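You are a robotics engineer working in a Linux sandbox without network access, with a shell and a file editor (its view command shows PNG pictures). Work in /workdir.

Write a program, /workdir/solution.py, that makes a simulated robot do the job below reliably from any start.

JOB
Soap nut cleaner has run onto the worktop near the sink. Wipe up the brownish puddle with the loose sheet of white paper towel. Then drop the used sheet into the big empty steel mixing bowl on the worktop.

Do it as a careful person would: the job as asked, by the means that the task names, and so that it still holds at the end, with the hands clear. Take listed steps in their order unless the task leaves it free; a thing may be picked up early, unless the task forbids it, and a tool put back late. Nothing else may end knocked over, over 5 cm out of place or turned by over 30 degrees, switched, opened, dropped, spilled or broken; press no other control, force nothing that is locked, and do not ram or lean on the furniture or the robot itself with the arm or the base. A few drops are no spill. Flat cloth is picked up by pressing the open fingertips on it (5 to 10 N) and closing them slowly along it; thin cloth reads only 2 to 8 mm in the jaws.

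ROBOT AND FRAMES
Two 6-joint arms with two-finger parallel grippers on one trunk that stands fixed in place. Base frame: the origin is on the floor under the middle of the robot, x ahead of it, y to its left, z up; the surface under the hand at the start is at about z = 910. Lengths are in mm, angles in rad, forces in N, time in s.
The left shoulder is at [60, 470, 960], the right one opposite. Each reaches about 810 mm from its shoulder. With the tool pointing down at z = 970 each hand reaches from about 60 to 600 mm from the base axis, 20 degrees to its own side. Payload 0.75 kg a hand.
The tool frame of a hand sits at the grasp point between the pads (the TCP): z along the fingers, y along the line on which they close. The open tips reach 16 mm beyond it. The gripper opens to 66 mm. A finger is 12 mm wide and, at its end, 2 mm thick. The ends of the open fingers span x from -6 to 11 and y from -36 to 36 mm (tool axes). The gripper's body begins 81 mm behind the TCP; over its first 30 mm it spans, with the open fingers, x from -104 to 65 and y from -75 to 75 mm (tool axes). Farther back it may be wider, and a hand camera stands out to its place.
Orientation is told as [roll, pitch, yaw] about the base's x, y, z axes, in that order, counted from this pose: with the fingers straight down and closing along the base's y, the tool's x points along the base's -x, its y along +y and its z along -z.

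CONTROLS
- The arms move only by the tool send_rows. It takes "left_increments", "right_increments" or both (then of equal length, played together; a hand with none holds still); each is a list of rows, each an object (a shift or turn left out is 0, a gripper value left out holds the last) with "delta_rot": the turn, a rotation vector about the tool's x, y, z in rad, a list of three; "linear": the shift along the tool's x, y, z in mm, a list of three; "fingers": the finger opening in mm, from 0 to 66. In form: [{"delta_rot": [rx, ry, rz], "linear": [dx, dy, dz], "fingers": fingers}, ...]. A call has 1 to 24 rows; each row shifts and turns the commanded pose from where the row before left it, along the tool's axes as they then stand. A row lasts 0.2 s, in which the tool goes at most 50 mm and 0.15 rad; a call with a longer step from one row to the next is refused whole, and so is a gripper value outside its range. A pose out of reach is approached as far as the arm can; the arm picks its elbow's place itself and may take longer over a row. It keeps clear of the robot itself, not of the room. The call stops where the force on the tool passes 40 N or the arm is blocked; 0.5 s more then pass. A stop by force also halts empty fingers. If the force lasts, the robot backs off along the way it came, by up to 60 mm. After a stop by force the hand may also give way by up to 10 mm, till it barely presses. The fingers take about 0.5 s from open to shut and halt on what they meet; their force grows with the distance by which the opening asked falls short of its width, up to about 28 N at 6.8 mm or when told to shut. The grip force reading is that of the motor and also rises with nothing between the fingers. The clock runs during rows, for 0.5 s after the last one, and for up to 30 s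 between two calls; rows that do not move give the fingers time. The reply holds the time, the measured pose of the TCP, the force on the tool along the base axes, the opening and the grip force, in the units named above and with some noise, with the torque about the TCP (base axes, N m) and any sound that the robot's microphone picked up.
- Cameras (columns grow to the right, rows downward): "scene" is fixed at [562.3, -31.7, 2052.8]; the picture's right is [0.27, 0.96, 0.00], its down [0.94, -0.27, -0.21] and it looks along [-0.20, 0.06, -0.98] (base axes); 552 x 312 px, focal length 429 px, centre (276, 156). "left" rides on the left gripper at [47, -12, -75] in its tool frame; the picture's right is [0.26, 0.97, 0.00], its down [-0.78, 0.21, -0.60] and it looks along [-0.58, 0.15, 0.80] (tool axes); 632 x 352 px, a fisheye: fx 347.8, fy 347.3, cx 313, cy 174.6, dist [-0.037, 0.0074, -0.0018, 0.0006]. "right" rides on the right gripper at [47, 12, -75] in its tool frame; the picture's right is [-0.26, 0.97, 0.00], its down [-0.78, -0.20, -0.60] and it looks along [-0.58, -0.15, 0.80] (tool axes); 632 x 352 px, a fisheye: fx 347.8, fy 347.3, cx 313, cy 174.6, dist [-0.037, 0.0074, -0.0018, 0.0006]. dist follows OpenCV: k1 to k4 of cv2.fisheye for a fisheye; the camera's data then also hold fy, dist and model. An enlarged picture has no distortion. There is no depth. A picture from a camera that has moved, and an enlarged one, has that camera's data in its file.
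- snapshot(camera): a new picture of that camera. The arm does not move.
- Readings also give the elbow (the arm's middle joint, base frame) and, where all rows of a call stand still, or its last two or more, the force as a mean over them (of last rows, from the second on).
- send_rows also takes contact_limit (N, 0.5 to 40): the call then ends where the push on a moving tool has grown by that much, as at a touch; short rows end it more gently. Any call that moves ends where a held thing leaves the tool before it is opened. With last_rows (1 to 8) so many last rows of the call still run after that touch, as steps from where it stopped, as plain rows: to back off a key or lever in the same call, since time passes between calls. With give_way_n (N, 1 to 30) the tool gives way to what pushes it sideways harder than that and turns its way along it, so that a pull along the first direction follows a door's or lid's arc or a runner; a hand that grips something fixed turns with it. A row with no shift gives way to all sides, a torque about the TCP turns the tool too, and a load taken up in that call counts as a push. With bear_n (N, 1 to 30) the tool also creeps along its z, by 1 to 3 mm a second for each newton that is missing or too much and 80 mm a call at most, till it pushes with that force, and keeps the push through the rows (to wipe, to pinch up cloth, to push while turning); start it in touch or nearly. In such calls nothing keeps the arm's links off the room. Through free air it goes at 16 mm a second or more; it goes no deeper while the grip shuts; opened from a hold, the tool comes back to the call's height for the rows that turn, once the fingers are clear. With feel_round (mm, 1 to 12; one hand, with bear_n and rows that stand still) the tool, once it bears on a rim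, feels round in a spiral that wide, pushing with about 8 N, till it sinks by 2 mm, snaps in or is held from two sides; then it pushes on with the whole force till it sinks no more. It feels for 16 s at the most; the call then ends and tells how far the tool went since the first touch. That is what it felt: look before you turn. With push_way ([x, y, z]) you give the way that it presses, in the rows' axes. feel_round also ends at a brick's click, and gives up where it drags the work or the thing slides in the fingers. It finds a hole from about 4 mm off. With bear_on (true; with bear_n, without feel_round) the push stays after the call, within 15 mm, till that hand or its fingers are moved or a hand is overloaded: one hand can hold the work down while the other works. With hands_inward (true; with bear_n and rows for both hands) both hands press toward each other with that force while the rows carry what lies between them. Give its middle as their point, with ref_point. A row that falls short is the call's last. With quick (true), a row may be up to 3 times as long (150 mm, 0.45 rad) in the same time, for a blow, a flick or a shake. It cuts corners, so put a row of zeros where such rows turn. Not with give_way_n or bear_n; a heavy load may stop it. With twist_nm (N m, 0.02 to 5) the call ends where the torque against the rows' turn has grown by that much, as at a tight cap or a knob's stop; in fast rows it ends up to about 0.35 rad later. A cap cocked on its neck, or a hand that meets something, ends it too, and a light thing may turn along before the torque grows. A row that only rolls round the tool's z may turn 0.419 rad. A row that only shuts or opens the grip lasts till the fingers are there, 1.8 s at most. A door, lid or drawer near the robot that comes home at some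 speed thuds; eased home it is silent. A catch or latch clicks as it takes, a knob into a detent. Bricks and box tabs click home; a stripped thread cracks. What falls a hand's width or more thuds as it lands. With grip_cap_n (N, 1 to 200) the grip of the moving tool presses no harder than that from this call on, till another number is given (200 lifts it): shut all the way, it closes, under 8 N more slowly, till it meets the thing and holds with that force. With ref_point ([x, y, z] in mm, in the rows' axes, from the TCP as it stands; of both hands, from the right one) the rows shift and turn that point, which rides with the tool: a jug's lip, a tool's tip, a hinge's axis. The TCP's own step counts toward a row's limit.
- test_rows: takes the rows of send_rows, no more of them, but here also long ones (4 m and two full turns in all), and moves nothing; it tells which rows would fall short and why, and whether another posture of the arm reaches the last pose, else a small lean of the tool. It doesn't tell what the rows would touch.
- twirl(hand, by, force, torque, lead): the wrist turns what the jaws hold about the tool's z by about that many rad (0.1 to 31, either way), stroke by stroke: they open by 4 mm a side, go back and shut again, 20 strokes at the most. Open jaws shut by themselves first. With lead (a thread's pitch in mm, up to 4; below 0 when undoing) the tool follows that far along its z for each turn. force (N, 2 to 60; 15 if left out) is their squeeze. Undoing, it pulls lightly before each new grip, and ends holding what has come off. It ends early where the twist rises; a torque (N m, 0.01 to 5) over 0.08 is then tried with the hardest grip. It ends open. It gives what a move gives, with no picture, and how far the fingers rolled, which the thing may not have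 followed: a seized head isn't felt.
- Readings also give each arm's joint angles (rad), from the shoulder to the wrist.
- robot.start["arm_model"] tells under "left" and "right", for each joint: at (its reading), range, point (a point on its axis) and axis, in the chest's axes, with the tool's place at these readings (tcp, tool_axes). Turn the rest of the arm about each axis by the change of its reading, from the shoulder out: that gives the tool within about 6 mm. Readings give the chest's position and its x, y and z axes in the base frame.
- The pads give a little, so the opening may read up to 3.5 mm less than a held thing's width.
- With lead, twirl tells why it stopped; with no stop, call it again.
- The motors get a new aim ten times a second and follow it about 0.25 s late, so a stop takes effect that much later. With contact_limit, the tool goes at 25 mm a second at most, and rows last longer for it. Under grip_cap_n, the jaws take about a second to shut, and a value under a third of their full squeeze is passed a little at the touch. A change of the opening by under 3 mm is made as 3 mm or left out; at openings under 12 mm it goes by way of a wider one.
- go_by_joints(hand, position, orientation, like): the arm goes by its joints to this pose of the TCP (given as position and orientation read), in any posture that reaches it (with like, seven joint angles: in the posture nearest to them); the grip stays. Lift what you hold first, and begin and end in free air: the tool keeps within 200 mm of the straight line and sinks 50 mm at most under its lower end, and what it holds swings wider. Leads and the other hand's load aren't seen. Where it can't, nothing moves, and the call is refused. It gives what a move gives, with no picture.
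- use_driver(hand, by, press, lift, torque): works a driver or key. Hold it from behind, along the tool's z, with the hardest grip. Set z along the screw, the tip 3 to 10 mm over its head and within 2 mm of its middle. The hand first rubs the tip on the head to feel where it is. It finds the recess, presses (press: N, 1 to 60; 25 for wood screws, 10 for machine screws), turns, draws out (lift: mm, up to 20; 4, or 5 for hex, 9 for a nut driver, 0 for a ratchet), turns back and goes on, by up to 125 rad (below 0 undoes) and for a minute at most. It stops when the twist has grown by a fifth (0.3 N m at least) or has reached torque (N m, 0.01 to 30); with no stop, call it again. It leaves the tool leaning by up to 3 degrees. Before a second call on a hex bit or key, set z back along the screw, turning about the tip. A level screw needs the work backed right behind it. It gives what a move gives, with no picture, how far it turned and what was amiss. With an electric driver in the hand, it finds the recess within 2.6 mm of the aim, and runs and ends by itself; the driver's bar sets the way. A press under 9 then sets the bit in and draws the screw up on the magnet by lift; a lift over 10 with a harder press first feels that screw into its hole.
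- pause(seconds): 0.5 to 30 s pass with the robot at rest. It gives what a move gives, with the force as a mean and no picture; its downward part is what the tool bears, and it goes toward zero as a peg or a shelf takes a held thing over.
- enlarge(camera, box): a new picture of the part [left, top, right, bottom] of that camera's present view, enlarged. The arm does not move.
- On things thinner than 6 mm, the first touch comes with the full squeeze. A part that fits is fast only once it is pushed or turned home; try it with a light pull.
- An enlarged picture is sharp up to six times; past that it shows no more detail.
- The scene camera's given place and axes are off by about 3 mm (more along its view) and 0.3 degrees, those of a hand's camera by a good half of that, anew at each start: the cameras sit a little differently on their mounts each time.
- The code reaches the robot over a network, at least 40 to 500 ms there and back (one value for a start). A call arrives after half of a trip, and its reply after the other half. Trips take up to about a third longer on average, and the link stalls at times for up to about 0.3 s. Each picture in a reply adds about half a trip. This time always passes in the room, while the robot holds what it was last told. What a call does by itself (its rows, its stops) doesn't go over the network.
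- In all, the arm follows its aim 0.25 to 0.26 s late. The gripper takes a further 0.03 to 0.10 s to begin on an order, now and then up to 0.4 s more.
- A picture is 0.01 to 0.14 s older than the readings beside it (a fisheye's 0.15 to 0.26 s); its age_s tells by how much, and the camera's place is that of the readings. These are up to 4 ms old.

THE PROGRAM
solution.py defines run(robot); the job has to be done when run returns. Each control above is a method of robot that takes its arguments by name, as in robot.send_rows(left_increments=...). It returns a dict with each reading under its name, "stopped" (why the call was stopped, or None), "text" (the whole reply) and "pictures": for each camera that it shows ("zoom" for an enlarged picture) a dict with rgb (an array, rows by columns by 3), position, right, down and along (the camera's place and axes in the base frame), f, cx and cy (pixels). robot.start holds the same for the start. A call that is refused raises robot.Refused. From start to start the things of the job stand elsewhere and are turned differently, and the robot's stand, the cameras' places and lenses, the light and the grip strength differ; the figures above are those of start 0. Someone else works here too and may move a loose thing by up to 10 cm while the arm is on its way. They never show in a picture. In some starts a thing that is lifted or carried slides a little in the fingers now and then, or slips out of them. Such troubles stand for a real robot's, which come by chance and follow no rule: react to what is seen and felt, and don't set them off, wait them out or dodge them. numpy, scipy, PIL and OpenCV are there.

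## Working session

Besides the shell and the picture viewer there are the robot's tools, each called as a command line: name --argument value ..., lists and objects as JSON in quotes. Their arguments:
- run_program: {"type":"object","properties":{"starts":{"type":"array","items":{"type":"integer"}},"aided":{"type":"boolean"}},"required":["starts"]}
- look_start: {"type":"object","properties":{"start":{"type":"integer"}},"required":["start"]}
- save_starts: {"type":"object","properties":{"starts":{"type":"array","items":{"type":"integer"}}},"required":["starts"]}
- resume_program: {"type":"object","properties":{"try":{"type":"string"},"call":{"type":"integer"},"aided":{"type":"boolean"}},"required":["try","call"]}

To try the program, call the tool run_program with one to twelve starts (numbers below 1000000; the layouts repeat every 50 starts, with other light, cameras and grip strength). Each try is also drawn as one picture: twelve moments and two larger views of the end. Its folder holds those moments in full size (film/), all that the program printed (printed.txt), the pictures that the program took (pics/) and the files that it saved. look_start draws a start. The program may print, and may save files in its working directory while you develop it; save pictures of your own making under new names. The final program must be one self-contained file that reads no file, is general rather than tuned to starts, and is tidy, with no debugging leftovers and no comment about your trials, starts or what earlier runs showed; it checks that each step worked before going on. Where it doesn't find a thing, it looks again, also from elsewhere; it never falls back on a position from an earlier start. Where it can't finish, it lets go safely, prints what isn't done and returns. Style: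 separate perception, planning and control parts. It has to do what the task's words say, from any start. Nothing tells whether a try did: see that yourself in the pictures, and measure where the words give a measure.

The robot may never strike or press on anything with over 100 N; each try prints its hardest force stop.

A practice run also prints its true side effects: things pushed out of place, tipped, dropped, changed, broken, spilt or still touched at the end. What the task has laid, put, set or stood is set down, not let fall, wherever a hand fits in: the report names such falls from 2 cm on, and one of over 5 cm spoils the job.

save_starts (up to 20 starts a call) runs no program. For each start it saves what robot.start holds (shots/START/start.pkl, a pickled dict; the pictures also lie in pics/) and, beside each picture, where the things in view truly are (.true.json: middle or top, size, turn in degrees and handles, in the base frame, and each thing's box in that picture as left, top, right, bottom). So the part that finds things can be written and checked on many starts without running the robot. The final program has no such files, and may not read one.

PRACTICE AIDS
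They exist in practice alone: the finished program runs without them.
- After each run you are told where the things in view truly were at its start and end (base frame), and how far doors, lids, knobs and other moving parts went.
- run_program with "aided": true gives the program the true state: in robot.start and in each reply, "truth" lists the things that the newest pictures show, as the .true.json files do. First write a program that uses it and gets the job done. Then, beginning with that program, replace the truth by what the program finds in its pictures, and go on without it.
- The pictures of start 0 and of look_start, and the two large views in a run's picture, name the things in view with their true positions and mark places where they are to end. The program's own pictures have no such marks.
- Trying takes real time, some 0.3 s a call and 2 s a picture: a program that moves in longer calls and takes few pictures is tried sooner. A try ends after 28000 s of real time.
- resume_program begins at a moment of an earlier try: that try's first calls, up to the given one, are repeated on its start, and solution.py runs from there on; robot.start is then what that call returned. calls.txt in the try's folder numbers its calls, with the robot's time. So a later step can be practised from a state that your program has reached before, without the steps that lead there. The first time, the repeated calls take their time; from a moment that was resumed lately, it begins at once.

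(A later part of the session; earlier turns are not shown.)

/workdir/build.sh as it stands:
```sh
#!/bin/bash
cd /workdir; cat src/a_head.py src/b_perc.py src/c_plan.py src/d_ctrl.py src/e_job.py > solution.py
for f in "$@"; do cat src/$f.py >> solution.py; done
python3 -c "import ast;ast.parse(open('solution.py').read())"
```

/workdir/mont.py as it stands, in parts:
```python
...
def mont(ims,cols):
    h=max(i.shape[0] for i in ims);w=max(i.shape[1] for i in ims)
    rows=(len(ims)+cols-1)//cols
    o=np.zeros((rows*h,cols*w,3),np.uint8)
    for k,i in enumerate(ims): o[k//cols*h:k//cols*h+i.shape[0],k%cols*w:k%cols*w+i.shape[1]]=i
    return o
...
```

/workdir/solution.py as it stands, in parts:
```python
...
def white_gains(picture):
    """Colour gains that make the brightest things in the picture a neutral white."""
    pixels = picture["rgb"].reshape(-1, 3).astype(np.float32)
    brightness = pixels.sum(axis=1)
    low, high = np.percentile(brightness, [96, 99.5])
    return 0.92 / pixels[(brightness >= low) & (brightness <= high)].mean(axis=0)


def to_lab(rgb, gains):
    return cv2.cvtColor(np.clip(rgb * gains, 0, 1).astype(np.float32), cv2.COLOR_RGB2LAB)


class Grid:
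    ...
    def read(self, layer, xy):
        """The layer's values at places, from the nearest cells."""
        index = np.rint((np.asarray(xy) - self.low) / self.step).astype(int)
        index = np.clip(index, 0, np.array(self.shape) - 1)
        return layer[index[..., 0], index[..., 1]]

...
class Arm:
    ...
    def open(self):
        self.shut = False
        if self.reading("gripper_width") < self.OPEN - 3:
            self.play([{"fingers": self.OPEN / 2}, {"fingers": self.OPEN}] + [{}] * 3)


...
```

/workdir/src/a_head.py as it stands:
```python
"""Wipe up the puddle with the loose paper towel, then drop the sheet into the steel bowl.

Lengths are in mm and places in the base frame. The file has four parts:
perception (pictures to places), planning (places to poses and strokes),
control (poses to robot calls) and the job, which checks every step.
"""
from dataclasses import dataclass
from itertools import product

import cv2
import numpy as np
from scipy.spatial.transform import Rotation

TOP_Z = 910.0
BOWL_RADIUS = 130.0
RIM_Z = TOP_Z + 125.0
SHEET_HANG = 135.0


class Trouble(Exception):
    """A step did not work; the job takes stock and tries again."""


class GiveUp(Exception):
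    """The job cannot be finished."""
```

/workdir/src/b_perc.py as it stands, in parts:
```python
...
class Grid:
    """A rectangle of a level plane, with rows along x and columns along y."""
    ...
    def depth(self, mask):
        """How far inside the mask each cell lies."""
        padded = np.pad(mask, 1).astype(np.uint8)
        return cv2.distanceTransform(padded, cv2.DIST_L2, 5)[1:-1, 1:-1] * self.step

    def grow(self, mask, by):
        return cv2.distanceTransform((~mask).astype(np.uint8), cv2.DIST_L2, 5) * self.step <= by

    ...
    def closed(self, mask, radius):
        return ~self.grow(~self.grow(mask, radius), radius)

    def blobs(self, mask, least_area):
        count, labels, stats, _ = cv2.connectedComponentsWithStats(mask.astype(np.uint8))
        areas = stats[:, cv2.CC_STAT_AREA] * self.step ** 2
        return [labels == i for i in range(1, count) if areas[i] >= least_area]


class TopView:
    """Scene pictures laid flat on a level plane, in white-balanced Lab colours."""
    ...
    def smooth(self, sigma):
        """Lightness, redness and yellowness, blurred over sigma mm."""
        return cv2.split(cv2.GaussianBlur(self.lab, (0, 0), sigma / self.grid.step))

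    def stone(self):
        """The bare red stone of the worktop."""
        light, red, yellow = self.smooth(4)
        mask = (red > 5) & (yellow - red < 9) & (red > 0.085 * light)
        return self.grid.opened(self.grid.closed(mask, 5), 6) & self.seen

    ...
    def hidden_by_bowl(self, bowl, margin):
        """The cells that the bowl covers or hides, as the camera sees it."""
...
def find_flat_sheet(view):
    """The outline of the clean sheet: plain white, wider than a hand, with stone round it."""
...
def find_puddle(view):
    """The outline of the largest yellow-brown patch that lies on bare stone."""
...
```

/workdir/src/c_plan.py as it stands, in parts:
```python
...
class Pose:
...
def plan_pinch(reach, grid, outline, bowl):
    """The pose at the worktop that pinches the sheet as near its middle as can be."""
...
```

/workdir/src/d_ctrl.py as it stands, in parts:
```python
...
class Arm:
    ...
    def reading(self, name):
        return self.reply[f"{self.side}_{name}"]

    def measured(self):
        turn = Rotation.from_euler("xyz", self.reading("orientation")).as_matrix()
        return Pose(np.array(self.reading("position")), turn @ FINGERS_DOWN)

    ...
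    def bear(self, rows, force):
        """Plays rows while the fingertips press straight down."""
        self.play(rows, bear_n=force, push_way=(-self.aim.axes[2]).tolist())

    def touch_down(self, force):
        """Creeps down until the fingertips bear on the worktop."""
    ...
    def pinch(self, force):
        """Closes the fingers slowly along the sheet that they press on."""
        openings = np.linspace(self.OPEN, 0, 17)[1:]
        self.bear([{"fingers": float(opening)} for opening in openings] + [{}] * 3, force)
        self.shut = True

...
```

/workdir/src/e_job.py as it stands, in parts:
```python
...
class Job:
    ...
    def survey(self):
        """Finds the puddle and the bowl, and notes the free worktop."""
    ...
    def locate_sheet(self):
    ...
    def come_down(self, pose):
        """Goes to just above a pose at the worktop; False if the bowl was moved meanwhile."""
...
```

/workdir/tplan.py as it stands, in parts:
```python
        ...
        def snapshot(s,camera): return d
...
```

```bash
cd /workdir && cat runs/007_start2/printed.txt | head -90; ls runs/007_start2/pics; cat mont.py; sed -n 1,40p hull.py
```

```text
puddle at [387. 145.], bowl at [378. -86.]
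pinching the sheet at [638. 286.] with the left hand
  #6 send l n=13 b= t=6.2 p=[635.1, 288.1, 1107.8] F=[-18.8, 6.9, -7.9] w=66.0 g=0.1 
  #8 send l n=9 b= t=9.4 p=[638.2, 287.2, 948.1] F=[-22.3, 6.5, -4.1] w=66.0 g=0.0 
  #10 send l n=6 b=7.0 t=11.9 p=[639.0, 287.0, 933.4] F=[2.8, -1.4, 5.4] w=66.0 g=0.0 
  #11 send l n=6 b=7.0 t=13.8 p=[642.3, 286.3, 929.8] F=[15.2, -4.5, 14.0] w=65.8 g=0.1 
  #12 send l n=6 b=7.0 t=15.9 p=[642.4, 286.2, 929.7] F=[14.2, -4.7, 14.5] w=65.8 g=0.1 
  #13 send l n=19 b=7.0 t=21.5 p=[644.3, 288.1, 928.2] F=[13.0, -3.2, 15.3] w=0.0 g=23.3 
trouble: the pinch caught nothing
  #14 send l n=5 b= t=23.6 p=[641.5, 279.0, 929.7] F=[11.9, -6.5, 14.8] w=65.4 g=0.2 
  #15 send l n=10 b= t=26.4 p=[641.1, 283.6, 1065.2] F=[2.8, -1.7, -4.8] w=66.0 g=0.1 
  #16 go_b l n=0 b= t=27.5 p=[642.3, 280.7, 1097.3] F=[-16.5, 6.0, -9.0] w=66.0 g=0.0 
  #17 send l n=14 b= t=31.1 p=[305.7, 468.3, 1154.6] F=[11.3, -1.4, 6.9] w=66.0 g=0.0 
pinching the sheet at [638. 282.] with the left hand
  #20 send l n=14 b= t=35.9 p=[636.8, 284.2, 1099.6] F=[-19.1, 5.8, -7.9] w=66.0 g=0.0 
  #22 send l n=9 b= t=39.1 p=[636.2, 283.0, 941.0] F=[-20.8, 7.2, -3.5] w=66.0 g=0.0 
  #24 send l n=6 b=9.0 t=41.6 p=[639.7, 282.2, 929.6] F=[16.5, -4.7, 14.5] w=65.9 g=0.0 
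  #25 send l n=6 b=9.0 t=43.6 p=[639.6, 282.2, 929.6] F=[15.2, -5.5, 13.8] w=65.9 g=0.1 
  #26 send l n=19 b=9.0 t=56.0 p=[641.2, 282.1, 928.0] F=[10.0, -1.8, 18.5] w=0.0 g=24.2 
trouble: the pinch caught nothing
  #27 send l n=5 b= t=58.1 p=[639.5, 273.2, 930.2] F=[5.8, -5.7, 16.2] w=65.3 g=0.0 
  #28 send l n=9 b= t=60.7 p=[641.7, 278.5, 1060.2] F=[3.1, -1.2, -6.9] w=66.0 g=0.1 
  #29 go_b l n=0 b= t=61.8 p=[641.6, 274.6, 1091.4] F=[-11.4, 5.3, -9.3] w=66.0 g=0.0 
  #30 send l n=14 b= t=65.4 p=[306.0, 467.3, 1154.6] F=[10.8, -1.3, 6.0] w=66.0 g=0.1 
pinching the sheet at [638. 282.] with the left hand
  #33 send l n=14 b= t=70.1 p=[634.6, 285.0, 1099.4] F=[-17.6, 6.6, -7.1] w=66.0 g=0.0 
  #35 send l n=9 b= t=73.4 p=[634.8, 282.2, 939.7] F=[-23.9, 5.6, -4.2] w=66.0 g=0.0 
  #37 send l n=6 b=10.0 t=75.8 p=[638.7, 281.4, 931.2] F=[13.4, -4.4, 14.5] w=65.7 g=0.1 
  #38 send l n=6 b=10.0 t=77.8 p=[638.6, 281.4, 931.2] F=[11.5, -4.1, 15.0] w=65.7 g=0.0 
  #39 send l n=19 b=10.0 t=82.4 p=[641.4, 286.3, 927.6] F=[4.7, 0.9, 15.6] w=0.0 g=23.6 
trouble: the pinch caught nothing
  #40 send l n=5 b= t=84.6 p=[638.2, 274.2, 931.3] F=[0.5, -1.7, 16.6] w=65.1 g=0.0 
  #41 send l n=9 b= t=87.1 p=[639.4, 281.0, 1059.6] F=[2.9, 0.3, -6.3] w=66.0 g=0.1 
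  #42 go_b l n=0 b= t=88.2 p=[639.7, 275.5, 1093.3] F=[-14.2, 5.4, -8.6] w=66.0 g=0.0 
  #43 send l n=14 b= t=91.8 p=[306.2, 467.9, 1153.0] F=[11.8, -1.5, 7.6] w=66.0 g=0.1 
pinching the sheet at [638. 282.] with the left hand
  #46 send l n=14 b= t=96.6 p=[634.9, 286.2, 1098.9] F=[-18.5, 6.7, -7.9] w=66.0 g=0.1 
  #48 send l n=9 b= t=100.0 p=[635.8, 284.4, 939.7] F=[-22.2, 9.2, -5.5] w=66.0 g=0.0 
  #50 send l n=6 b=10.0 t=102.4 p=[639.4, 282.5, 928.6] F=[15.1, -4.3, 15.9] w=65.9 g=0.0 
  #51 send l n=6 b=10.0 t=104.4 p=[639.3, 282.5, 928.7] F=[13.5, -4.5, 15.0] w=65.9 g=0.0 
  #52 send l n=19 b=10.0 t=110.6 p=[640.1, 280.3, 928.5] F=[-4.6, 1.8, 11.7] w=2.1 g=21.8 
  #53 send l n=10 b= t=113.3 p=[640.1, 280.3, 1065.2] F=[9.5, -4.0, -1.4] w=2.1 g=22.7 
  #54 go_b l n=0 b= t=114.4 p=[641.7, 279.8, 1090.1] F=[-11.4, 4.3, -7.6] w=2.1 g=22.2 
  #55 send l n=10 b= t=117.4 p=[391.5, 143.6, 1093.2] F=[12.6, -11.1, 3.2] w=2.1 g=22.1 
  #57 send l n=9 b= t=120.6 p=[385.1, 146.0, 948.3] F=[0.3, -1.7, 6.0] w=2.1 g=21.8 
  #58 send l n=6 b=5.0 t=122.6 p=[385.5, 145.9, 937.9] F=[1.5, -1.7, 6.6] w=2.1 g=21.8 
  #59 send l n=6 b=5.0 t=124.5 p=[385.2, 145.9, 927.5] F=[-0.4, 0.0, 6.5] w=2.1 g=21.6 
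  #60 send l n=6 b=5.0 t=126.5 p=[386.2, 145.3, 927.0] F=[0.3, 0.4, 11.0] w=2.1 g=22.0 
  #61 send l n=24 b=5.0 t=132.1 p=[386.4, 145.4, 926.8] F=[1.0, -0.3, 10.9] w=2.1 g=22.0 
  #62 send l n=16 b=5.0 t=136.1 p=[386.3, 145.4, 926.8] F=[0.6, 0.2, 11.2] w=2.1 g=21.9 
  #63 send l n=24 b=5.0 t=141.7 p=[355.4, 143.8, 927.2] F=[-5.4, 12.2, 10.9] w=2.1 g=21.1 
  #64 send l n=24 b=5.0 t=147.3 p=[384.5, 168.4, 926.6] F=[7.6, -11.7, 10.6] w=2.1 g=22.2 
  #65 send l n=24 b=5.0 t=152.8 p=[417.6, 152.7, 926.6] F=[-6.6, 10.9, 9.6] w=2.1 g=22.0 
  #66 send l n=8 b=5.0 t=155.2 p=[418.6, 98.9, 927.2] F=[-0.6, 3.7, 11.2] w=2.1 g=22.3 
  #67 send l n=10 b= t=158.0 p=[418.4, 95.2, 1079.8] F=[0.2, 0.8, -7.6] w=2.1 g=21.9 
  #68 go_b l n=0 b= t=159.1 p=[419.7, 95.9, 1088.5] F=[-4.1, 0.8, -8.4] w=2.1 g=21.7 
  #69 send l n=13 b= t=162.5 p=[389.3, 484.4, 1099.4] F=[11.5, 0.6, 2.9] w=2.0 g=21.6 
after 1 passes, 175 mm2 of liquid are left
  #73 send l n=11 b= t=167.1 p=[327.0, 191.7, 1102.3] F=[-7.2, 7.8, -5.4] w=2.1 g=21.7 
  #75 send l n=9 b= t=170.4 p=[327.7, 189.2, 948.6] F=[-0.8, -1.4, 6.8] w=2.1 g=21.8 
  #76 send l n=6 b=5.0 t=172.4 p=[327.2, 189.7, 931.9] F=[0.1, 0.3, 6.6] w=2.1 g=21.4 
  #77 send l n=6 b=5.0 t=174.4 p=[328.3, 188.8, 928.9] F=[-0.9, 0.0, 10.7] w=2.1 g=21.8 
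  #78 send l n=6 b=5.0 t=176.4 p=[328.2, 188.8, 928.8] F=[0.1, 1.3, 10.8] w=2.1 g=21.9 
  #79 send l n=24 b=5.0 t=182.0 p=[355.7, 195.8, 928.5] F=[5.7, -12.3, 11.3] w=2.1 g=22.1 
  #80 send l n=24 b=5.0 t=187.6 p=[421.3, 126.2, 928.1] F=[4.6, -12.3, 13.0] w=2.1 g=21.4 
  #81 send l n=12 b=5.0 t=190.8 p=[425.0, 221.5, 927.6] F=[8.4, -10.6, 8.2] w=2.1 g=21.7 
  #82 send l n=10 b= t=193.6 p=[426.2, 229.4, 1085.0] F=[3.4, -0.2, -7.7] w=2.1 g=22.4 
  #83 go_b l n=0 b= t=194.6 p=[425.4, 222.5, 1098.2] F=[-4.5, 4.5, -7.7] w=2.1 g=21.9 
  #84 send l n=9 b= t=197.2 p=[388.3, 481.7, 1099.7] F=[-0.3, -0.4, -7.9] w=2.0 g=21.2 
after 2 passes, 0 mm2 of liquid are left
  #88 send l n=24 b= t=204.3 p=[369.3, -68.2, 1178.6] F=[-9.3, 16.9, -9.8] w=2.1 g=22.0 
  #90 send l n=9 b= t=207.6 p=[367.9, -68.3, 1052.3] F=[-11.8, 19.4, -9.3] w=2.1 g=22.3 
  #91 send l n=1 b= t=208.6 p=[368.3, -69.2, 1046.6] F=[1.7, -3.4, 5.4] w=2.1 g=22.0 
  #92 send l n=1 b= t=209.5 p=[368.2, -69.1, 1039.2] F=[3.5, -5.7, 5.5] w=2.1 g=22.2 
  #93 send l n=5 b= t=211.7 p=[368.3, -69.0, 1038.7] F=[-3.5, 5.1, -0.3] w=66.0 g=0.0 
  #94 send l n=8 b= t=214.1 p=[372.6, -75.6, 1153.5] F=[1.5, -3.0, -5.3] w=66.0 g=0.0 
  #95 send l n=16 b= t=218.1 p=[305.7, 467.4, 1156.1] F=[8.2, -1.8, 6.7] w=66.0 g=0.1 
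solution.py:84: RuntimeWarning: overflow encountered in multiply
  return cv2.distanceTransform((~mask).astype(np.uint8), cv2.DIST_L2, 5) * self.step <= by
paper in the bowl: 12125 mm2; outside it: False
done: the worktop is dry and the sheet lies in the steel bowl
  #99 send l n=8 b= t=222.0 p=[327.3, 257.7, 1146.1] F=[-10.1, 8.7, -11.8] w=66.0 g=0.1 
  #100 send l n=3 b= t=223.3 p=[328.2, 254.8, 1052.2] F=[12.5, -8.7, 4.4] w=66.0 g=0.0 
  #101 send l n=8 b= t=226.1 p=[301.7, 468.5, 1150.2] F=[2.1, 0.2, -7.1] w=66.0 g=0.0 
000_left.json
000_left.png
000_right.json
000_right.png
000_scene.json
000_scene.png
001_scene.json
001_scene.png
002_zoom.json
002_zoom.png
003_zoom.json
003_zoom.png
004_scene.json
004_scene.png
005_scene.json
005_scene.png
007_scene.json
007_scene.png
009_scene.json
009_scene.png
021_scene.json
021_scene.png
022_scene.json
022_scene.png
024_scene.json
024_scene.png
026_scene.json
026_scene.png
036_scene.json
036_scene.png
037_scene.json
037_scene.png
039_scene.json
039_scene.png
041_scene.json
041_scene.png
051_scene.json
051_scene.png
052_scene.json
052_scene.png
054_scene.json
054_scene.png
056_scene.json
056_scene.png
065_scene.json
065_scene.png
084_scene.json
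084_scene.png
085_zoom.json
085_zoom.png
086_zoom.json
086_zoom.png
088_scene.json
088_scene.png
101_scene.json
101_scene.png
102_zoom.json
102_zoom.png
103_zoom.json
103_zoom.png
105_scene.json
105_scene.png
113_scene.json
113_scene.png
114_zoom.json
114_zoom.png
115_zoom.json
115_zoom.png
118_left.json
118_left.png
120_zoom.json
120_zoom.png
121_zoom.json
121_zoom.png
import sys,pickle,numpy as np,cv2
def mont(ims,cols):
    h=max(i.shape[0] for i in ims);w=max(i.shape[1] for i in ims)
    rows=(len(ims)+cols-1)//cols
    o=np.zeros((rows*h,cols*w,3),np.uint8)
    for k,i in enumerate(ims): o[k//cols*h:k//cols*h+i.shape[0],k%cols*w:k%cols*w+i.shape[1]]=i
    return o
if __name__=='__main__':
    a,b=int(sys.argv[1]),int(sys.argv[2])
    ims=[]
    for s in range(a,b):
        d=pickle.load(open(f'shots/{s}/start.pkl','rb'))
        im=np.ascontiguousarray(d['pictures']['scene']['rgb'][:,:,::-1]).copy()
        cv2.putText(im,str(s),(5,20),0,0.7,(0,255,255),2)
        ims.append(im)
    cv2.imwrite(f'view/m{a}.png',mont(ims,3))
import json,itertools
exec(open('solution.py').read())
from mont import mont
def load(f):
    p={k:(np.array(v) if isinstance(v,list) else v) for k,v in json.load(open(f+'.json')).items()};p['rgb']=cv2.imread(f+'.png')[:,:,::-1];return p
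BOX=[((-30,30),(-78,78),(-125,-81)),((-110,65),(-35,35),(-150,-81)),((-20,20),(-55,55),(-81,-30)),((-70,45),(-45,45),(-240,-125))]
ims=[]
def hd(x,y): return np.arctan2(y-470,x-60)
for f,pos,ax in [('runs/005_start0/pics/025_zoom',(384.9,93,928.4),attitude(hd(385,90),20)),('runs/006_start0/pics/083_zoom',(375.3,-165.8,1055.7),attitude(hd(380,-176),54)),('shots/2/pics/000_scene',(300.7,470.4,1158.8),attitude(0,0)),('shots/16/pics/000_scene',(300.5,469.8,1157.9),attitude(0,0)),('shots/12/pics/000_scene',(286.2,209.7,1221.9),attitude(0,0)),('shots/4/pics/000_scene',(300.5,470.1,1158.3),attitude(0,0))]:
    p=load(f);u0,v0=project(p,np.array(pos)-100*ax[:,2]);S=0.55*1000/p['f']*(5 if 'zoom' in f else 4.3)
    M=np.array([[S,0,300-S*u0],[0,S,280-S*v0]]);im=cv2.warpAffine(np.ascontiguousarray(p['rgb'][:,:,::-1]),M,(600,560),flags=cv2.INTER_CUBIC)
    im=(255*(im/255.)**0.7).astype('u1')
    for b,col in zip(BOX,[(0,255,0),(0,0,255),(255,0,0),(0,255,255)]):
        c=np.array(list(itertools.product(*b)));u,v=project(p,pos+c@ax.T);q=(np.c_[u-.5,v-.5,np.ones(8)]@M.T).astype(int)
        for i in range(8):
            for k in (1,2,4):
                if not i&k: cv2.line(im,tuple(map(int,q[i])),tuple(map(int,q[i|k])),col,1)
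    ims.append(im)
cv2.imwrite('view/a.png',mont(ims,3))
```

```bash
cd /workdir && python3 - <<'E'
import glob,cv2
from mont import mont
ims=[]
for r in ('007_start1','007_start2','007_start7','007_start12'):
    for f in (sorted(glob.glob(f'runs/{r}/pics/*_left.png'))[-1], sorted(glob.glob(f'runs/{r}/pics/*_zoom.png'))[-2],sorted(glob.glob(f'runs/{r}/pics/*_zoom.png'))[-1]):
        im=cv2.imread(f); s=min(620/im.shape[1],350/im.shape[0]); im=cv2.resize(im,None,fx=s,fy=s,interpolation=cv2.INTER_AREA)
        cv2.putText(im,r+' '+f.split('/')[-1],(5,18),0,0.55,(0,255,255),2);ims.append(im)
cv2.imwrite('view/a.png',mont(ims,3))
E
```

```text
(no output)
```

View /workdir/view/a.png

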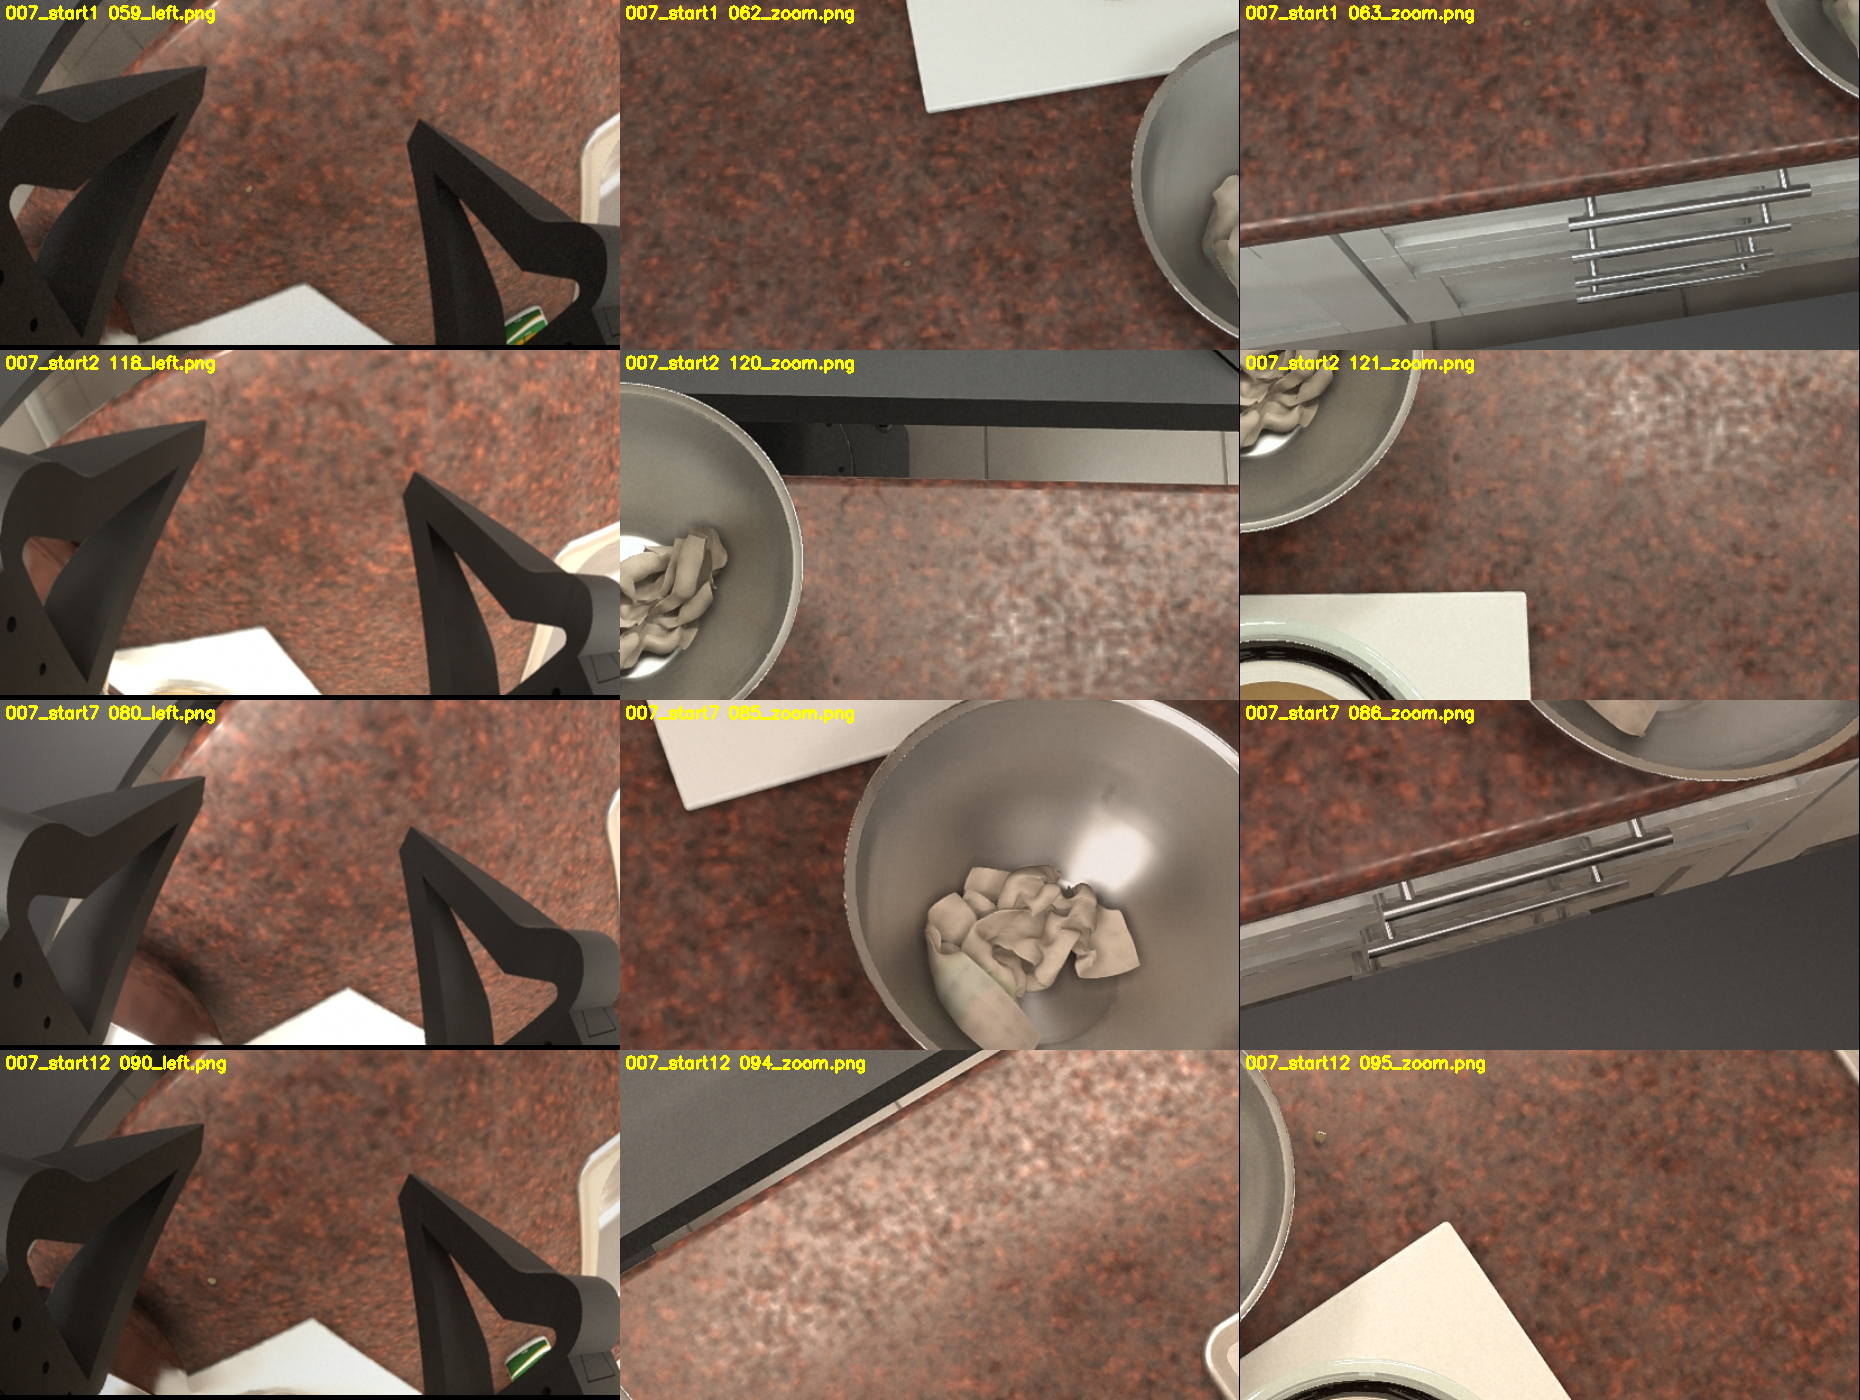

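```bash
cd /workdir && ./build.sh && cat > lib.py <<'E'
import json,itertools,glob,pickle
exec(open('/workdir/solution.py').read().split('\n_run = run')[0])
from mont import mont
def load(f):
    f=f[:-4] if f.endswith('.png') else f
    p={k:(np.array(v) if isinstance(v,list) else v) for k,v in json.load(open(f+'.json')).items()};p['rgb']=cv2.imread(f+'.png')[:,:,::-1];return p
E
python3 - <<'E'
from lib import *
ims=[]
for r,f,uv in (('007_start12','095_zoom',(80,87)),('007_start1','062_zoom',(287,263))):
    p=load(f'runs/{r}/pics/{f}'); g=white_gains(load(f'runs/{r}/pics/000_scene'))
    s=p['rgb'].shape[1]/620; u,v=int(uv[0]*s),int(uv[1]*s)
    print(p['rgb'].shape,p['f'],u,v)
    lab=to_lab(p['rgb'],g); lab=cv2.GaussianBlur(lab,(0,0),1)
    np.set_printoptions(linewidth=200,precision=0,suppress=True)
    for k in range(3): print(lab[v-8:v+9:2,u-8:u+9:2,k])
    d=lab[...,2]-lab[...,1]
    c=p['rgb'][v-40:v+40,u-40:u+40,::-1]; ims.append(cv2.resize(c,None,fx=6,fy=6,interpolation=cv2.INTER_CUBIC))
    ims.append(cv2.applyColorMap(np.clip((d+5)*10,0,255).astype('u1'),cv2.COLORMAP_JET))
cv2.imwrite('view/a.png',mont(ims,2))
E
```

```text
(312, 552, 3) 1422.6 71 77
[[45. 44. 43. 43. 44. 44. 44. 45. 46.]
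 [46. 45. 43. 45. 46. 45. 43. 44. 45.]
 [46. 45. 45. 53. 60. 59. 53. 45. 44.]
 [44. 43. 45. 50. 50. 52. 54. 45. 43.]
 [43. 41. 44. 48. 49. 48. 47. 43. 42.]
 [41. 37. 38. 44. 46. 46. 43. 41. 42.]
 [40. 35. 32. 35. 40. 42. 37. 39. 42.]
 [40. 35. 30. 28. 31. 35. 37. 38. 40.]
 [40. 38. 33. 30. 31. 35. 37. 38. 40.]]
[[14. 13. 11. 10. 11. 11. 11. 12. 11.]
 [14. 14. 12. 10.  8.  9. 11. 11. 10.]
 [15. 13. 10.  7.  5.  5.  8. 10.  9.]
 [14. 12.  9.  6.  5.  5.  6.  9.  9.]
 [13. 11.  8.  6.  5.  5.  7.  8.  8.]
 [13. 11.  7.  5.  5.  5.  7.  9.  9.]
 [12. 10.  7.  6.  6.  6.  7.  9. 10.]
 [10.  9.  8.  7.  7.  7.  7.  9. 10.]
 [10. 10. 10.  8.  8.  7.  8.  9. 11.]]
[[12. 10.  9. 10. 10. 10. 10. 10. 10.]
 [13. 11. 10. 10. 10.  9.  8.  9.  9.]
 [13. 13. 12. 11.  8.  8.  8.  9.  9.]
 [12. 12. 14. 16. 17. 14. 12. 10.  9.]
 [10. 10. 13. 17. 19. 18. 15. 11.  8.]
 [11.  9. 11. 15. 18. 17. 13.  9.  8.]
 [11.  9.  9. 11. 12. 12. 10.  8.  8.]
 [11.  9.  8.  8.  8.  8.  7.  8.  9.]
 [11. 11.  9.  8.  7.  7.  7.  8.  9.]]
(312, 552, 3) 1312.4 255 234
[[35. 37. 36. 36. 35. 34. 33. 33. 32.]
 [36. 37. 37. 36. 34. 33. 31. 30. 30.]
 [39. 38. 36. 34. 32. 31. 30. 30. 31.]
 [41. 37. 34. 34. 37. 37. 33. 31. 32.]
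 [40. 35. 32. 40. 45. 44. 36. 32. 32.]
 [37. 35. 35. 42. 44. 41. 34. 32. 33.]
 [34. 35. 36. 38. 37. 35. 34. 34. 34.]
 [32. 34. 37. 39. 38. 36. 35. 34. 33.]
 [32. 33. 34. 35. 35. 34. 33. 33. 33.]]
[[11. 10.  9.  9. 10. 10. 11. 11. 12.]
 [11. 10.  9.  9. 10.  9.  9.  9.  9.]
 [13. 11. 10. 10.  9.  8.  8.  9.  9.]
 [16. 12. 10.  9.  7.  6.  8. 10. 10.]
 [16. 13. 10.  7.  5.  5.  7. 10. 11.]
 [15. 14. 12. 10.  8.  8. 10. 11. 12.]
 [13. 14. 15. 15. 14. 13. 13. 12. 12.]
 [12. 14. 15. 16. 15. 13. 12. 12. 11.]
 [12. 13. 13. 14. 13. 12. 11. 11. 11.]]
[[10. 10. 10.  9. 10.  9.  9.  9.  9.]
 [11. 10. 10. 10. 10.  9.  8.  8.  8.]
 [13. 11. 10. 10. 10.  9.  8.  8.  8.]
 [14. 12. 11. 11. 13. 12. 10.  9.  9.]
 [15. 13. 12. 14. 17. 15. 12. 10.  9.]
 [14. 13. 14. 15. 16. 15. 12. 10. 10.]
 [12. 13. 14. 15. 15. 13. 12. 11. 10.]
 [11. 12. 14. 14. 14. 12. 11. 10. 10.]
 [11. 11. 12. 12. 11. 10.  9.  9.  9.]]
```

View /workdir/view/a.png

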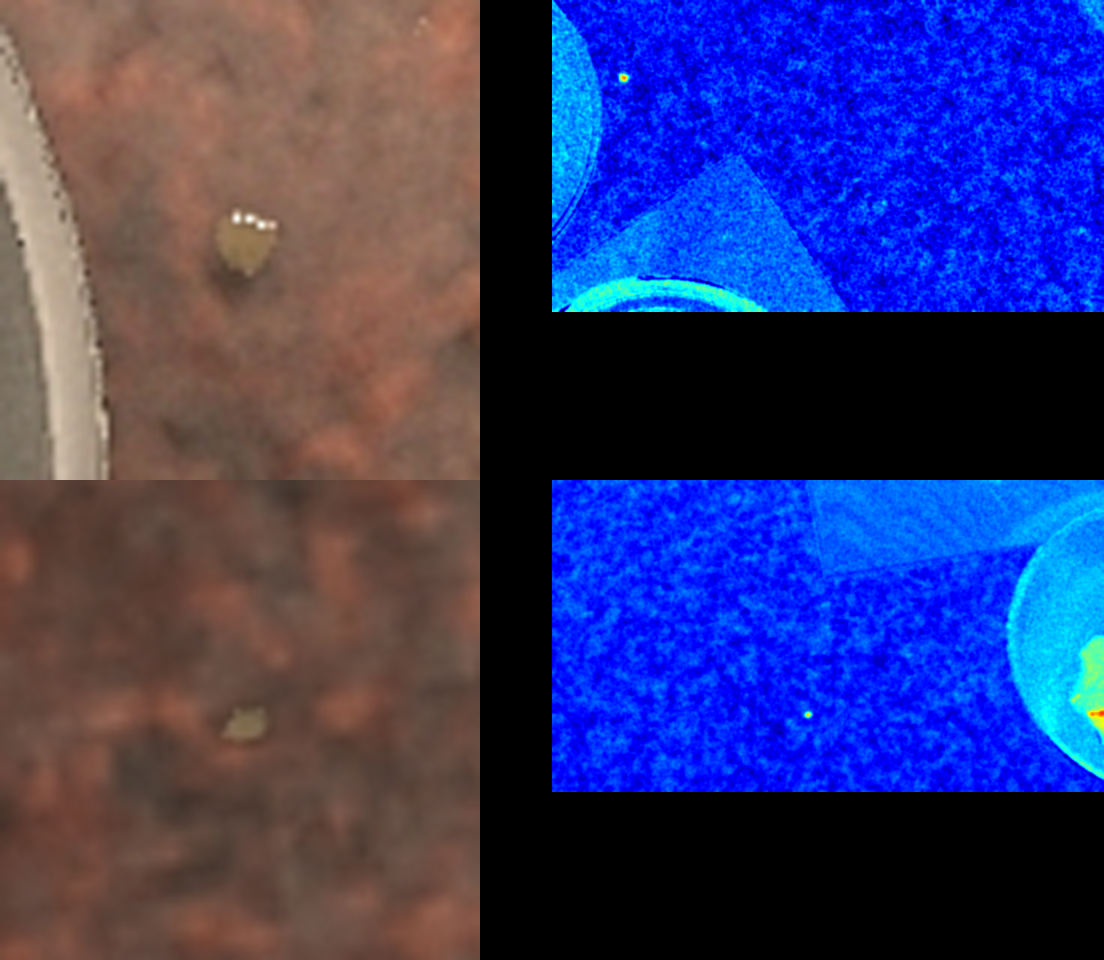

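```bash
cd /workdir && cat > tdrop.py <<'E'
from lib import *
import sys,re
for r in sys.argv[1:]:
  for rd in sorted(glob.glob(f'runs/{r}*')):
    txt=open(rd+'/printed.txt').read()
    m=re.search(r'puddle at \[\s*(-?\d+)\.\s+(-?\d+)\.\], bowl at \[\s*(-?\d+)\.\s+(-?\d+)\.\]',txt)
    if not m: continue
    pud=np.array([float(m[1]),float(m[2])]);bowl=np.array([float(m[3]),float(m[4])])
    sc=load(rd+'/pics/001_scene');g=white_gains(sc);G=Grid((100,-650),(900,700),2.0);top=TopView(G,[sc],g)
    free=top.stone()|G.grow(find_puddle(top),14)|G.grow(find_flat_sheet(top),14);free=G.closed(free,8)
    fs=sorted(glob.glob(rd+'/pics/*_zoom.png'));groups=[];last=-9
    for f in fs:
        n=int(f.split('/')[-1][:3])
        if n!=last+1: groups.append([])
        groups[-1].append(f);last=n
    for gr in groups:
        grid=Grid(pud-(160,210),pud+(160,210),1.0);v=TopView(grid,[load(f) for f in gr],g)
        if v.seen.mean()<0.8: continue
        where=G.read(G.depth(free)>5,grid.xy)&~v.hidden_by_bowl(bowl,4)&v.seen
        l,a,b=v.smooth(1.0);d=b-a
        med=np.median(d[where]);sd=1.48*np.median(abs(d[where]-med))
        e=d-med
        out=[]
        for bl in grid.blobs((e>5.5)&where,1):
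            out.append((e[bl].max().round(1),int(bl.sum()),tuple(grid.xy[bl].mean(0).round().astype(int).tolist()),round(float(l[bl].mean()))))
        out.sort(reverse=True)
        print(rd,gr[0][-12:],len(gr),f'med {med:.1f} sd {sd:.1f}',len(out),[(float(o[0]),)+o[1:] for o in out[:6]])
E
python3 tdrop.py 007 2>&1 | grep -v Warn
```

```text
runs/007_start1 041_zoom.png 2 med -1.1 sd 0.9 1 [(12.199999809265137, 24, (401, 64), 41)]
runs/007_start1 062_zoom.png 2 med -1.2 sd 0.8 1 [(12.600000381469727, 24, (401, 64), 41)]
Traceback (most recent call last):
  File "/workdir/tdrop.py", line 9, in <module>
    sc=load(rd+'/pics/001_scene');g=white_gains(sc);G=Grid((100,-650),(900,700),2.0);top=TopView(G,[sc],g)
  File "/workdir/lib.py", line 6, in load
    p={k:(np.array(v) if isinstance(v,list) else v) for k,v in json.load(open(f+'.json')).items()};p['rgb']=cv2.imread(f+'.png')[:,:,::-1];return p
                                                                         ~~~~^^^^^^^^^^^
FileNotFoundError: [Errno 2] No such file or directory: 'runs/007_start12/pics/001_scene.json'
```

```bash
cd /workdir && sed -i "s#sc=load(rd+'/pics/001_scene')#sc=load(sorted(glob.glob(rd+'/pics/*_scene.png'))[1])#; s#e\[bl\].max().round(1)#round(float(e[bl].max()),1)#" tdrop.py && python3 tdrop.py 007 2>&1 | grep -v Warn; for r in 1 7 12; do grep -B4 -A1 "n=19" runs/007_start$r/printed.txt; done
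```

```text
runs/007_start1 041_zoom.png 2 med -1.1 sd 0.9 1 [(12.2, 24, (401, 64), 41)]
runs/007_start1 062_zoom.png 2 med -1.2 sd 0.8 1 [(12.6, 24, (401, 64), 41)]
runs/007_start12 057_zoom.png 4 med -1.2 sd 0.9 5 [(21.2, 90, (366, 129), 55), (14.4, 66, (379, 28), 45), (13.5, 34, (389, 82), 49), (9.7, 12, (372, 80), 54), (8.6, 18, (337, 109), 56)]
runs/007_start12 073_zoom.png 4 med -1.3 sd 0.9 1 [(15.0, 51, (379, 28), 48)]
runs/007_start12 092_zoom.png 4 med -1.3 sd 0.9 1 [(15.6, 52, (378, 28), 48)]
runs/007_start2 085_zoom.png 2 med -0.5 sd 0.9 8 [(23.1, 300, (423, 177), 56), (18.3, 175, (387, 151), 55), (18.0, 94, (354, 174), 63), (17.8, 55, (328, 150), 57), (13.2, 49, (315, 156), 57), (11.4, 21, (399, 165), 58)]
runs/007_start2 102_zoom.png 2 med -0.5 sd 0.8 0 []
runs/007_start2 120_zoom.png 2 med -0.5 sd 0.8 0 []
runs/007_start7 040_zoom.png 4 med -1.2 sd 1.0 8 [(28.2, 98, (274, 36), 49), (26.1, 84, (308, 21), 49), (21.7, 267, (343, 6), 45), (20.1, 68, (360, 41), 45), (14.6, 25, (288, 21), 46), (14.6, 22, (230, 12), 52)]
runs/007_start7 060_zoom.png 4 med -1.3 sd 0.9 0 []
runs/007_start7 083_zoom.png 4 med -1.4 sd 0.9 0 []
  #8 send l n=9 b= t=8.9 p=[653.7, 196.3, 951.0] F=[3.3, -1.1, 7.0] w=65.9 g=0.1 
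  #10 send l n=6 b=7.0 t=11.1 p=[653.4, 196.3, 932.6] F=[3.5, -0.2, 6.3] w=65.9 g=0.0 
  #11 send l n=6 b=7.0 t=13.0 p=[655.5, 195.3, 927.9] F=[3.2, -1.0, 10.4] w=65.9 g=0.0 
  #12 send l n=6 b=7.0 t=14.9 p=[655.8, 195.1, 927.9] F=[-1.1, 1.1, 9.0] w=65.9 g=0.1 
  #13 send l n=19 b=7.0 t=32.6 p=[656.5, 192.3, 927.2] F=[-6.3, 2.5, 9.9] w=1.4 g=29.1 
  #14 send l n=10 b= t=35.3 p=[657.1, 193.0, 1061.2] F=[1.9, -0.7, -7.2] w=1.4 g=29.0 
--
  #37 send l n=5 b= t=96.7 p=[368.7, -210.0, 1105.9] F=[-9.0, 22.2, -6.1] w=1.4 g=28.7 
  #38 send l n=1 b= t=97.7 p=[369.2, -210.4, 1093.1] F=[-3.1, 9.6, -1.5] w=1.4 g=29.0 
  #39 send l n=5 b= t=100.2 p=[369.0, -210.3, 1092.7] F=[1.0, -1.3, -1.0] w=65.5 g=0.1 
  #40 send l n=5 b= t=102.0 p=[372.5, -217.3, 1146.4] F=[0.4, 2.9, -4.7] w=65.5 g=0.0 
  #41 send l n=19 b= t=106.5 p=[305.3, 469.5, 1152.0] F=[11.2, -0.3, 6.6] w=65.5 g=0.0 
solution.py:84: RuntimeWarning: overflow encountered in multiply
  #8 send l n=9 b= t=9.8 p=[608.2, 138.0, 946.6] F=[-22.0, 13.9, -5.7] w=66.0 g=0.0 
  #10 send l n=6 b=7.0 t=12.3 p=[609.3, 137.6, 932.6] F=[0.6, 0.2, 5.4] w=66.0 g=0.1 
  #11 send l n=6 b=7.0 t=14.3 p=[612.0, 136.3, 930.7] F=[9.6, -5.5, 12.0] w=66.0 g=0.0 
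  #12 send l n=6 b=7.0 t=16.2 p=[611.9, 136.2, 930.7] F=[-2.0, 2.0, 8.3] w=66.0 g=0.0 
  #13 send l n=19 b=7.0 t=26.0 p=[615.3, 138.9, 930.6] F=[11.3, -4.5, 13.7] w=2.0 g=12.7 
  #14 send l n=9 b= t=28.5 p=[612.5, 135.3, 1064.5] F=[2.0, 0.4, -8.2] w=2.0 g=12.9 
  #9 send l n=9 b= t=9.7 p=[603.7, 237.9, 952.0] F=[-18.0, 7.6, -2.8] w=66.1 g=0.0 
  #11 send l n=6 b=7.0 t=11.7 p=[605.2, 236.6, 936.2] F=[3.5, -0.5, 5.8] w=66.1 g=0.1 
  #12 send l n=6 b=7.0 t=13.4 p=[607.1, 235.5, 929.7] F=[11.0, -3.5, 12.7] w=65.8 g=0.2 
  #13 send l n=6 b=7.0 t=15.2 p=[607.0, 235.5, 929.7] F=[6.0, -1.6, 11.0] w=65.8 g=0.0 
  #14 send l n=19 b=7.0 t=21.0 p=[606.5, 231.3, 928.8] F=[-0.1, -1.5, 10.5] w=0.0 g=23.9 
trouble: the pinch caught nothing
--
  #21 send l n=14 b= t=33.5 p=[615.0, 249.1, 1098.5] F=[-18.8, 8.9, -8.1] w=65.5 g=0.0 
  #23 send l n=9 b= t=36.3 p=[615.3, 245.7, 941.5] F=[-6.6, 2.2, 1.6] w=65.5 g=0.0 
  #25 send l n=6 b=9.0 t=38.2 p=[617.9, 244.2, 929.8] F=[11.6, -4.9, 13.7] w=65.5 g=0.0 
  #26 send l n=6 b=9.0 t=40.0 p=[618.1, 244.1, 929.8] F=[9.0, -4.0, 14.1] w=65.5 g=0.0 
  #27 send l n=19 b=9.0 t=52.0 p=[618.2, 241.1, 928.8] F=[2.0, -1.9, 14.9] w=2.1 g=29.7 
  #28 send l n=10 b= t=54.6 p=[619.5, 242.9, 1062.9] F=[1.2, -1.3, -8.1] w=2.1 g=29.8 
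```

```bash
cd /workdir && cat > src/z_exp.py <<'E'


def run(robot):
    job = Job(robot); job.survey()
    outline = job.locate_sheet(); arm = job.arms[0]
    pose = plan_pinch(arm.reach, job.grid, outline, job.bowl)
    print('lean', np.degrees(np.arccos(-pose.axes[2, 2])).round(), pose.position.round())
    job.come_down(pose); arm.touch_down(7)
    base = arm.aim.axes
    def roll_to(deg):
        axes = base @ Rotation.from_euler('x', deg, degrees=True).as_matrix()
        turn = Rotation.from_matrix(arm.aim.axes.T @ axes).as_rotvec()
        n = max(1, int(np.ceil(np.degrees(np.linalg.norm(turn)) / 1.5 - 1e-6)))
        arm.bear([{'delta_rot': (turn / n).tolist()}] * n + [{}] * 4, 7)
        arm.aim = Pose(arm.aim.position, axes)
        m = arm.measured()
        r = np.degrees(np.arcsin(m.axes[2, 1]))
        print(f"roll {deg:5.1f} tilt {r:5.1f} z {m.position[2]:.1f} F {arm.reading('wrist_force')} T {arm.reading('ft_torque')} t {arm.reply['time']}")
        return r, m.position[2]
    res = {}
    for d in (0, 3.5, 7, 3.5, 0, -3.5, -7, -3.5, 0):
        res[d] = roll_to(d)
        if d in (7, -7, 0): robot.snapshot(camera='left')
    slope = 33 * np.pi / 180
    (r1, z1), (r2, z2) = res[7], res[-7]
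    best = (z2 - z1) / (2 * slope * abs(r1 - r2) / 14)
    print('best', best)
    roll_to(float(np.clip(best, -7, 7)))
    arm.pinch(7)
    print('pinch', arm.reading('position'), arm.reading('gripper_width'), arm.reply['time'])
    robot.snapshot(camera='left')
E
./build.sh z_exp
```

```text
(no output)
```

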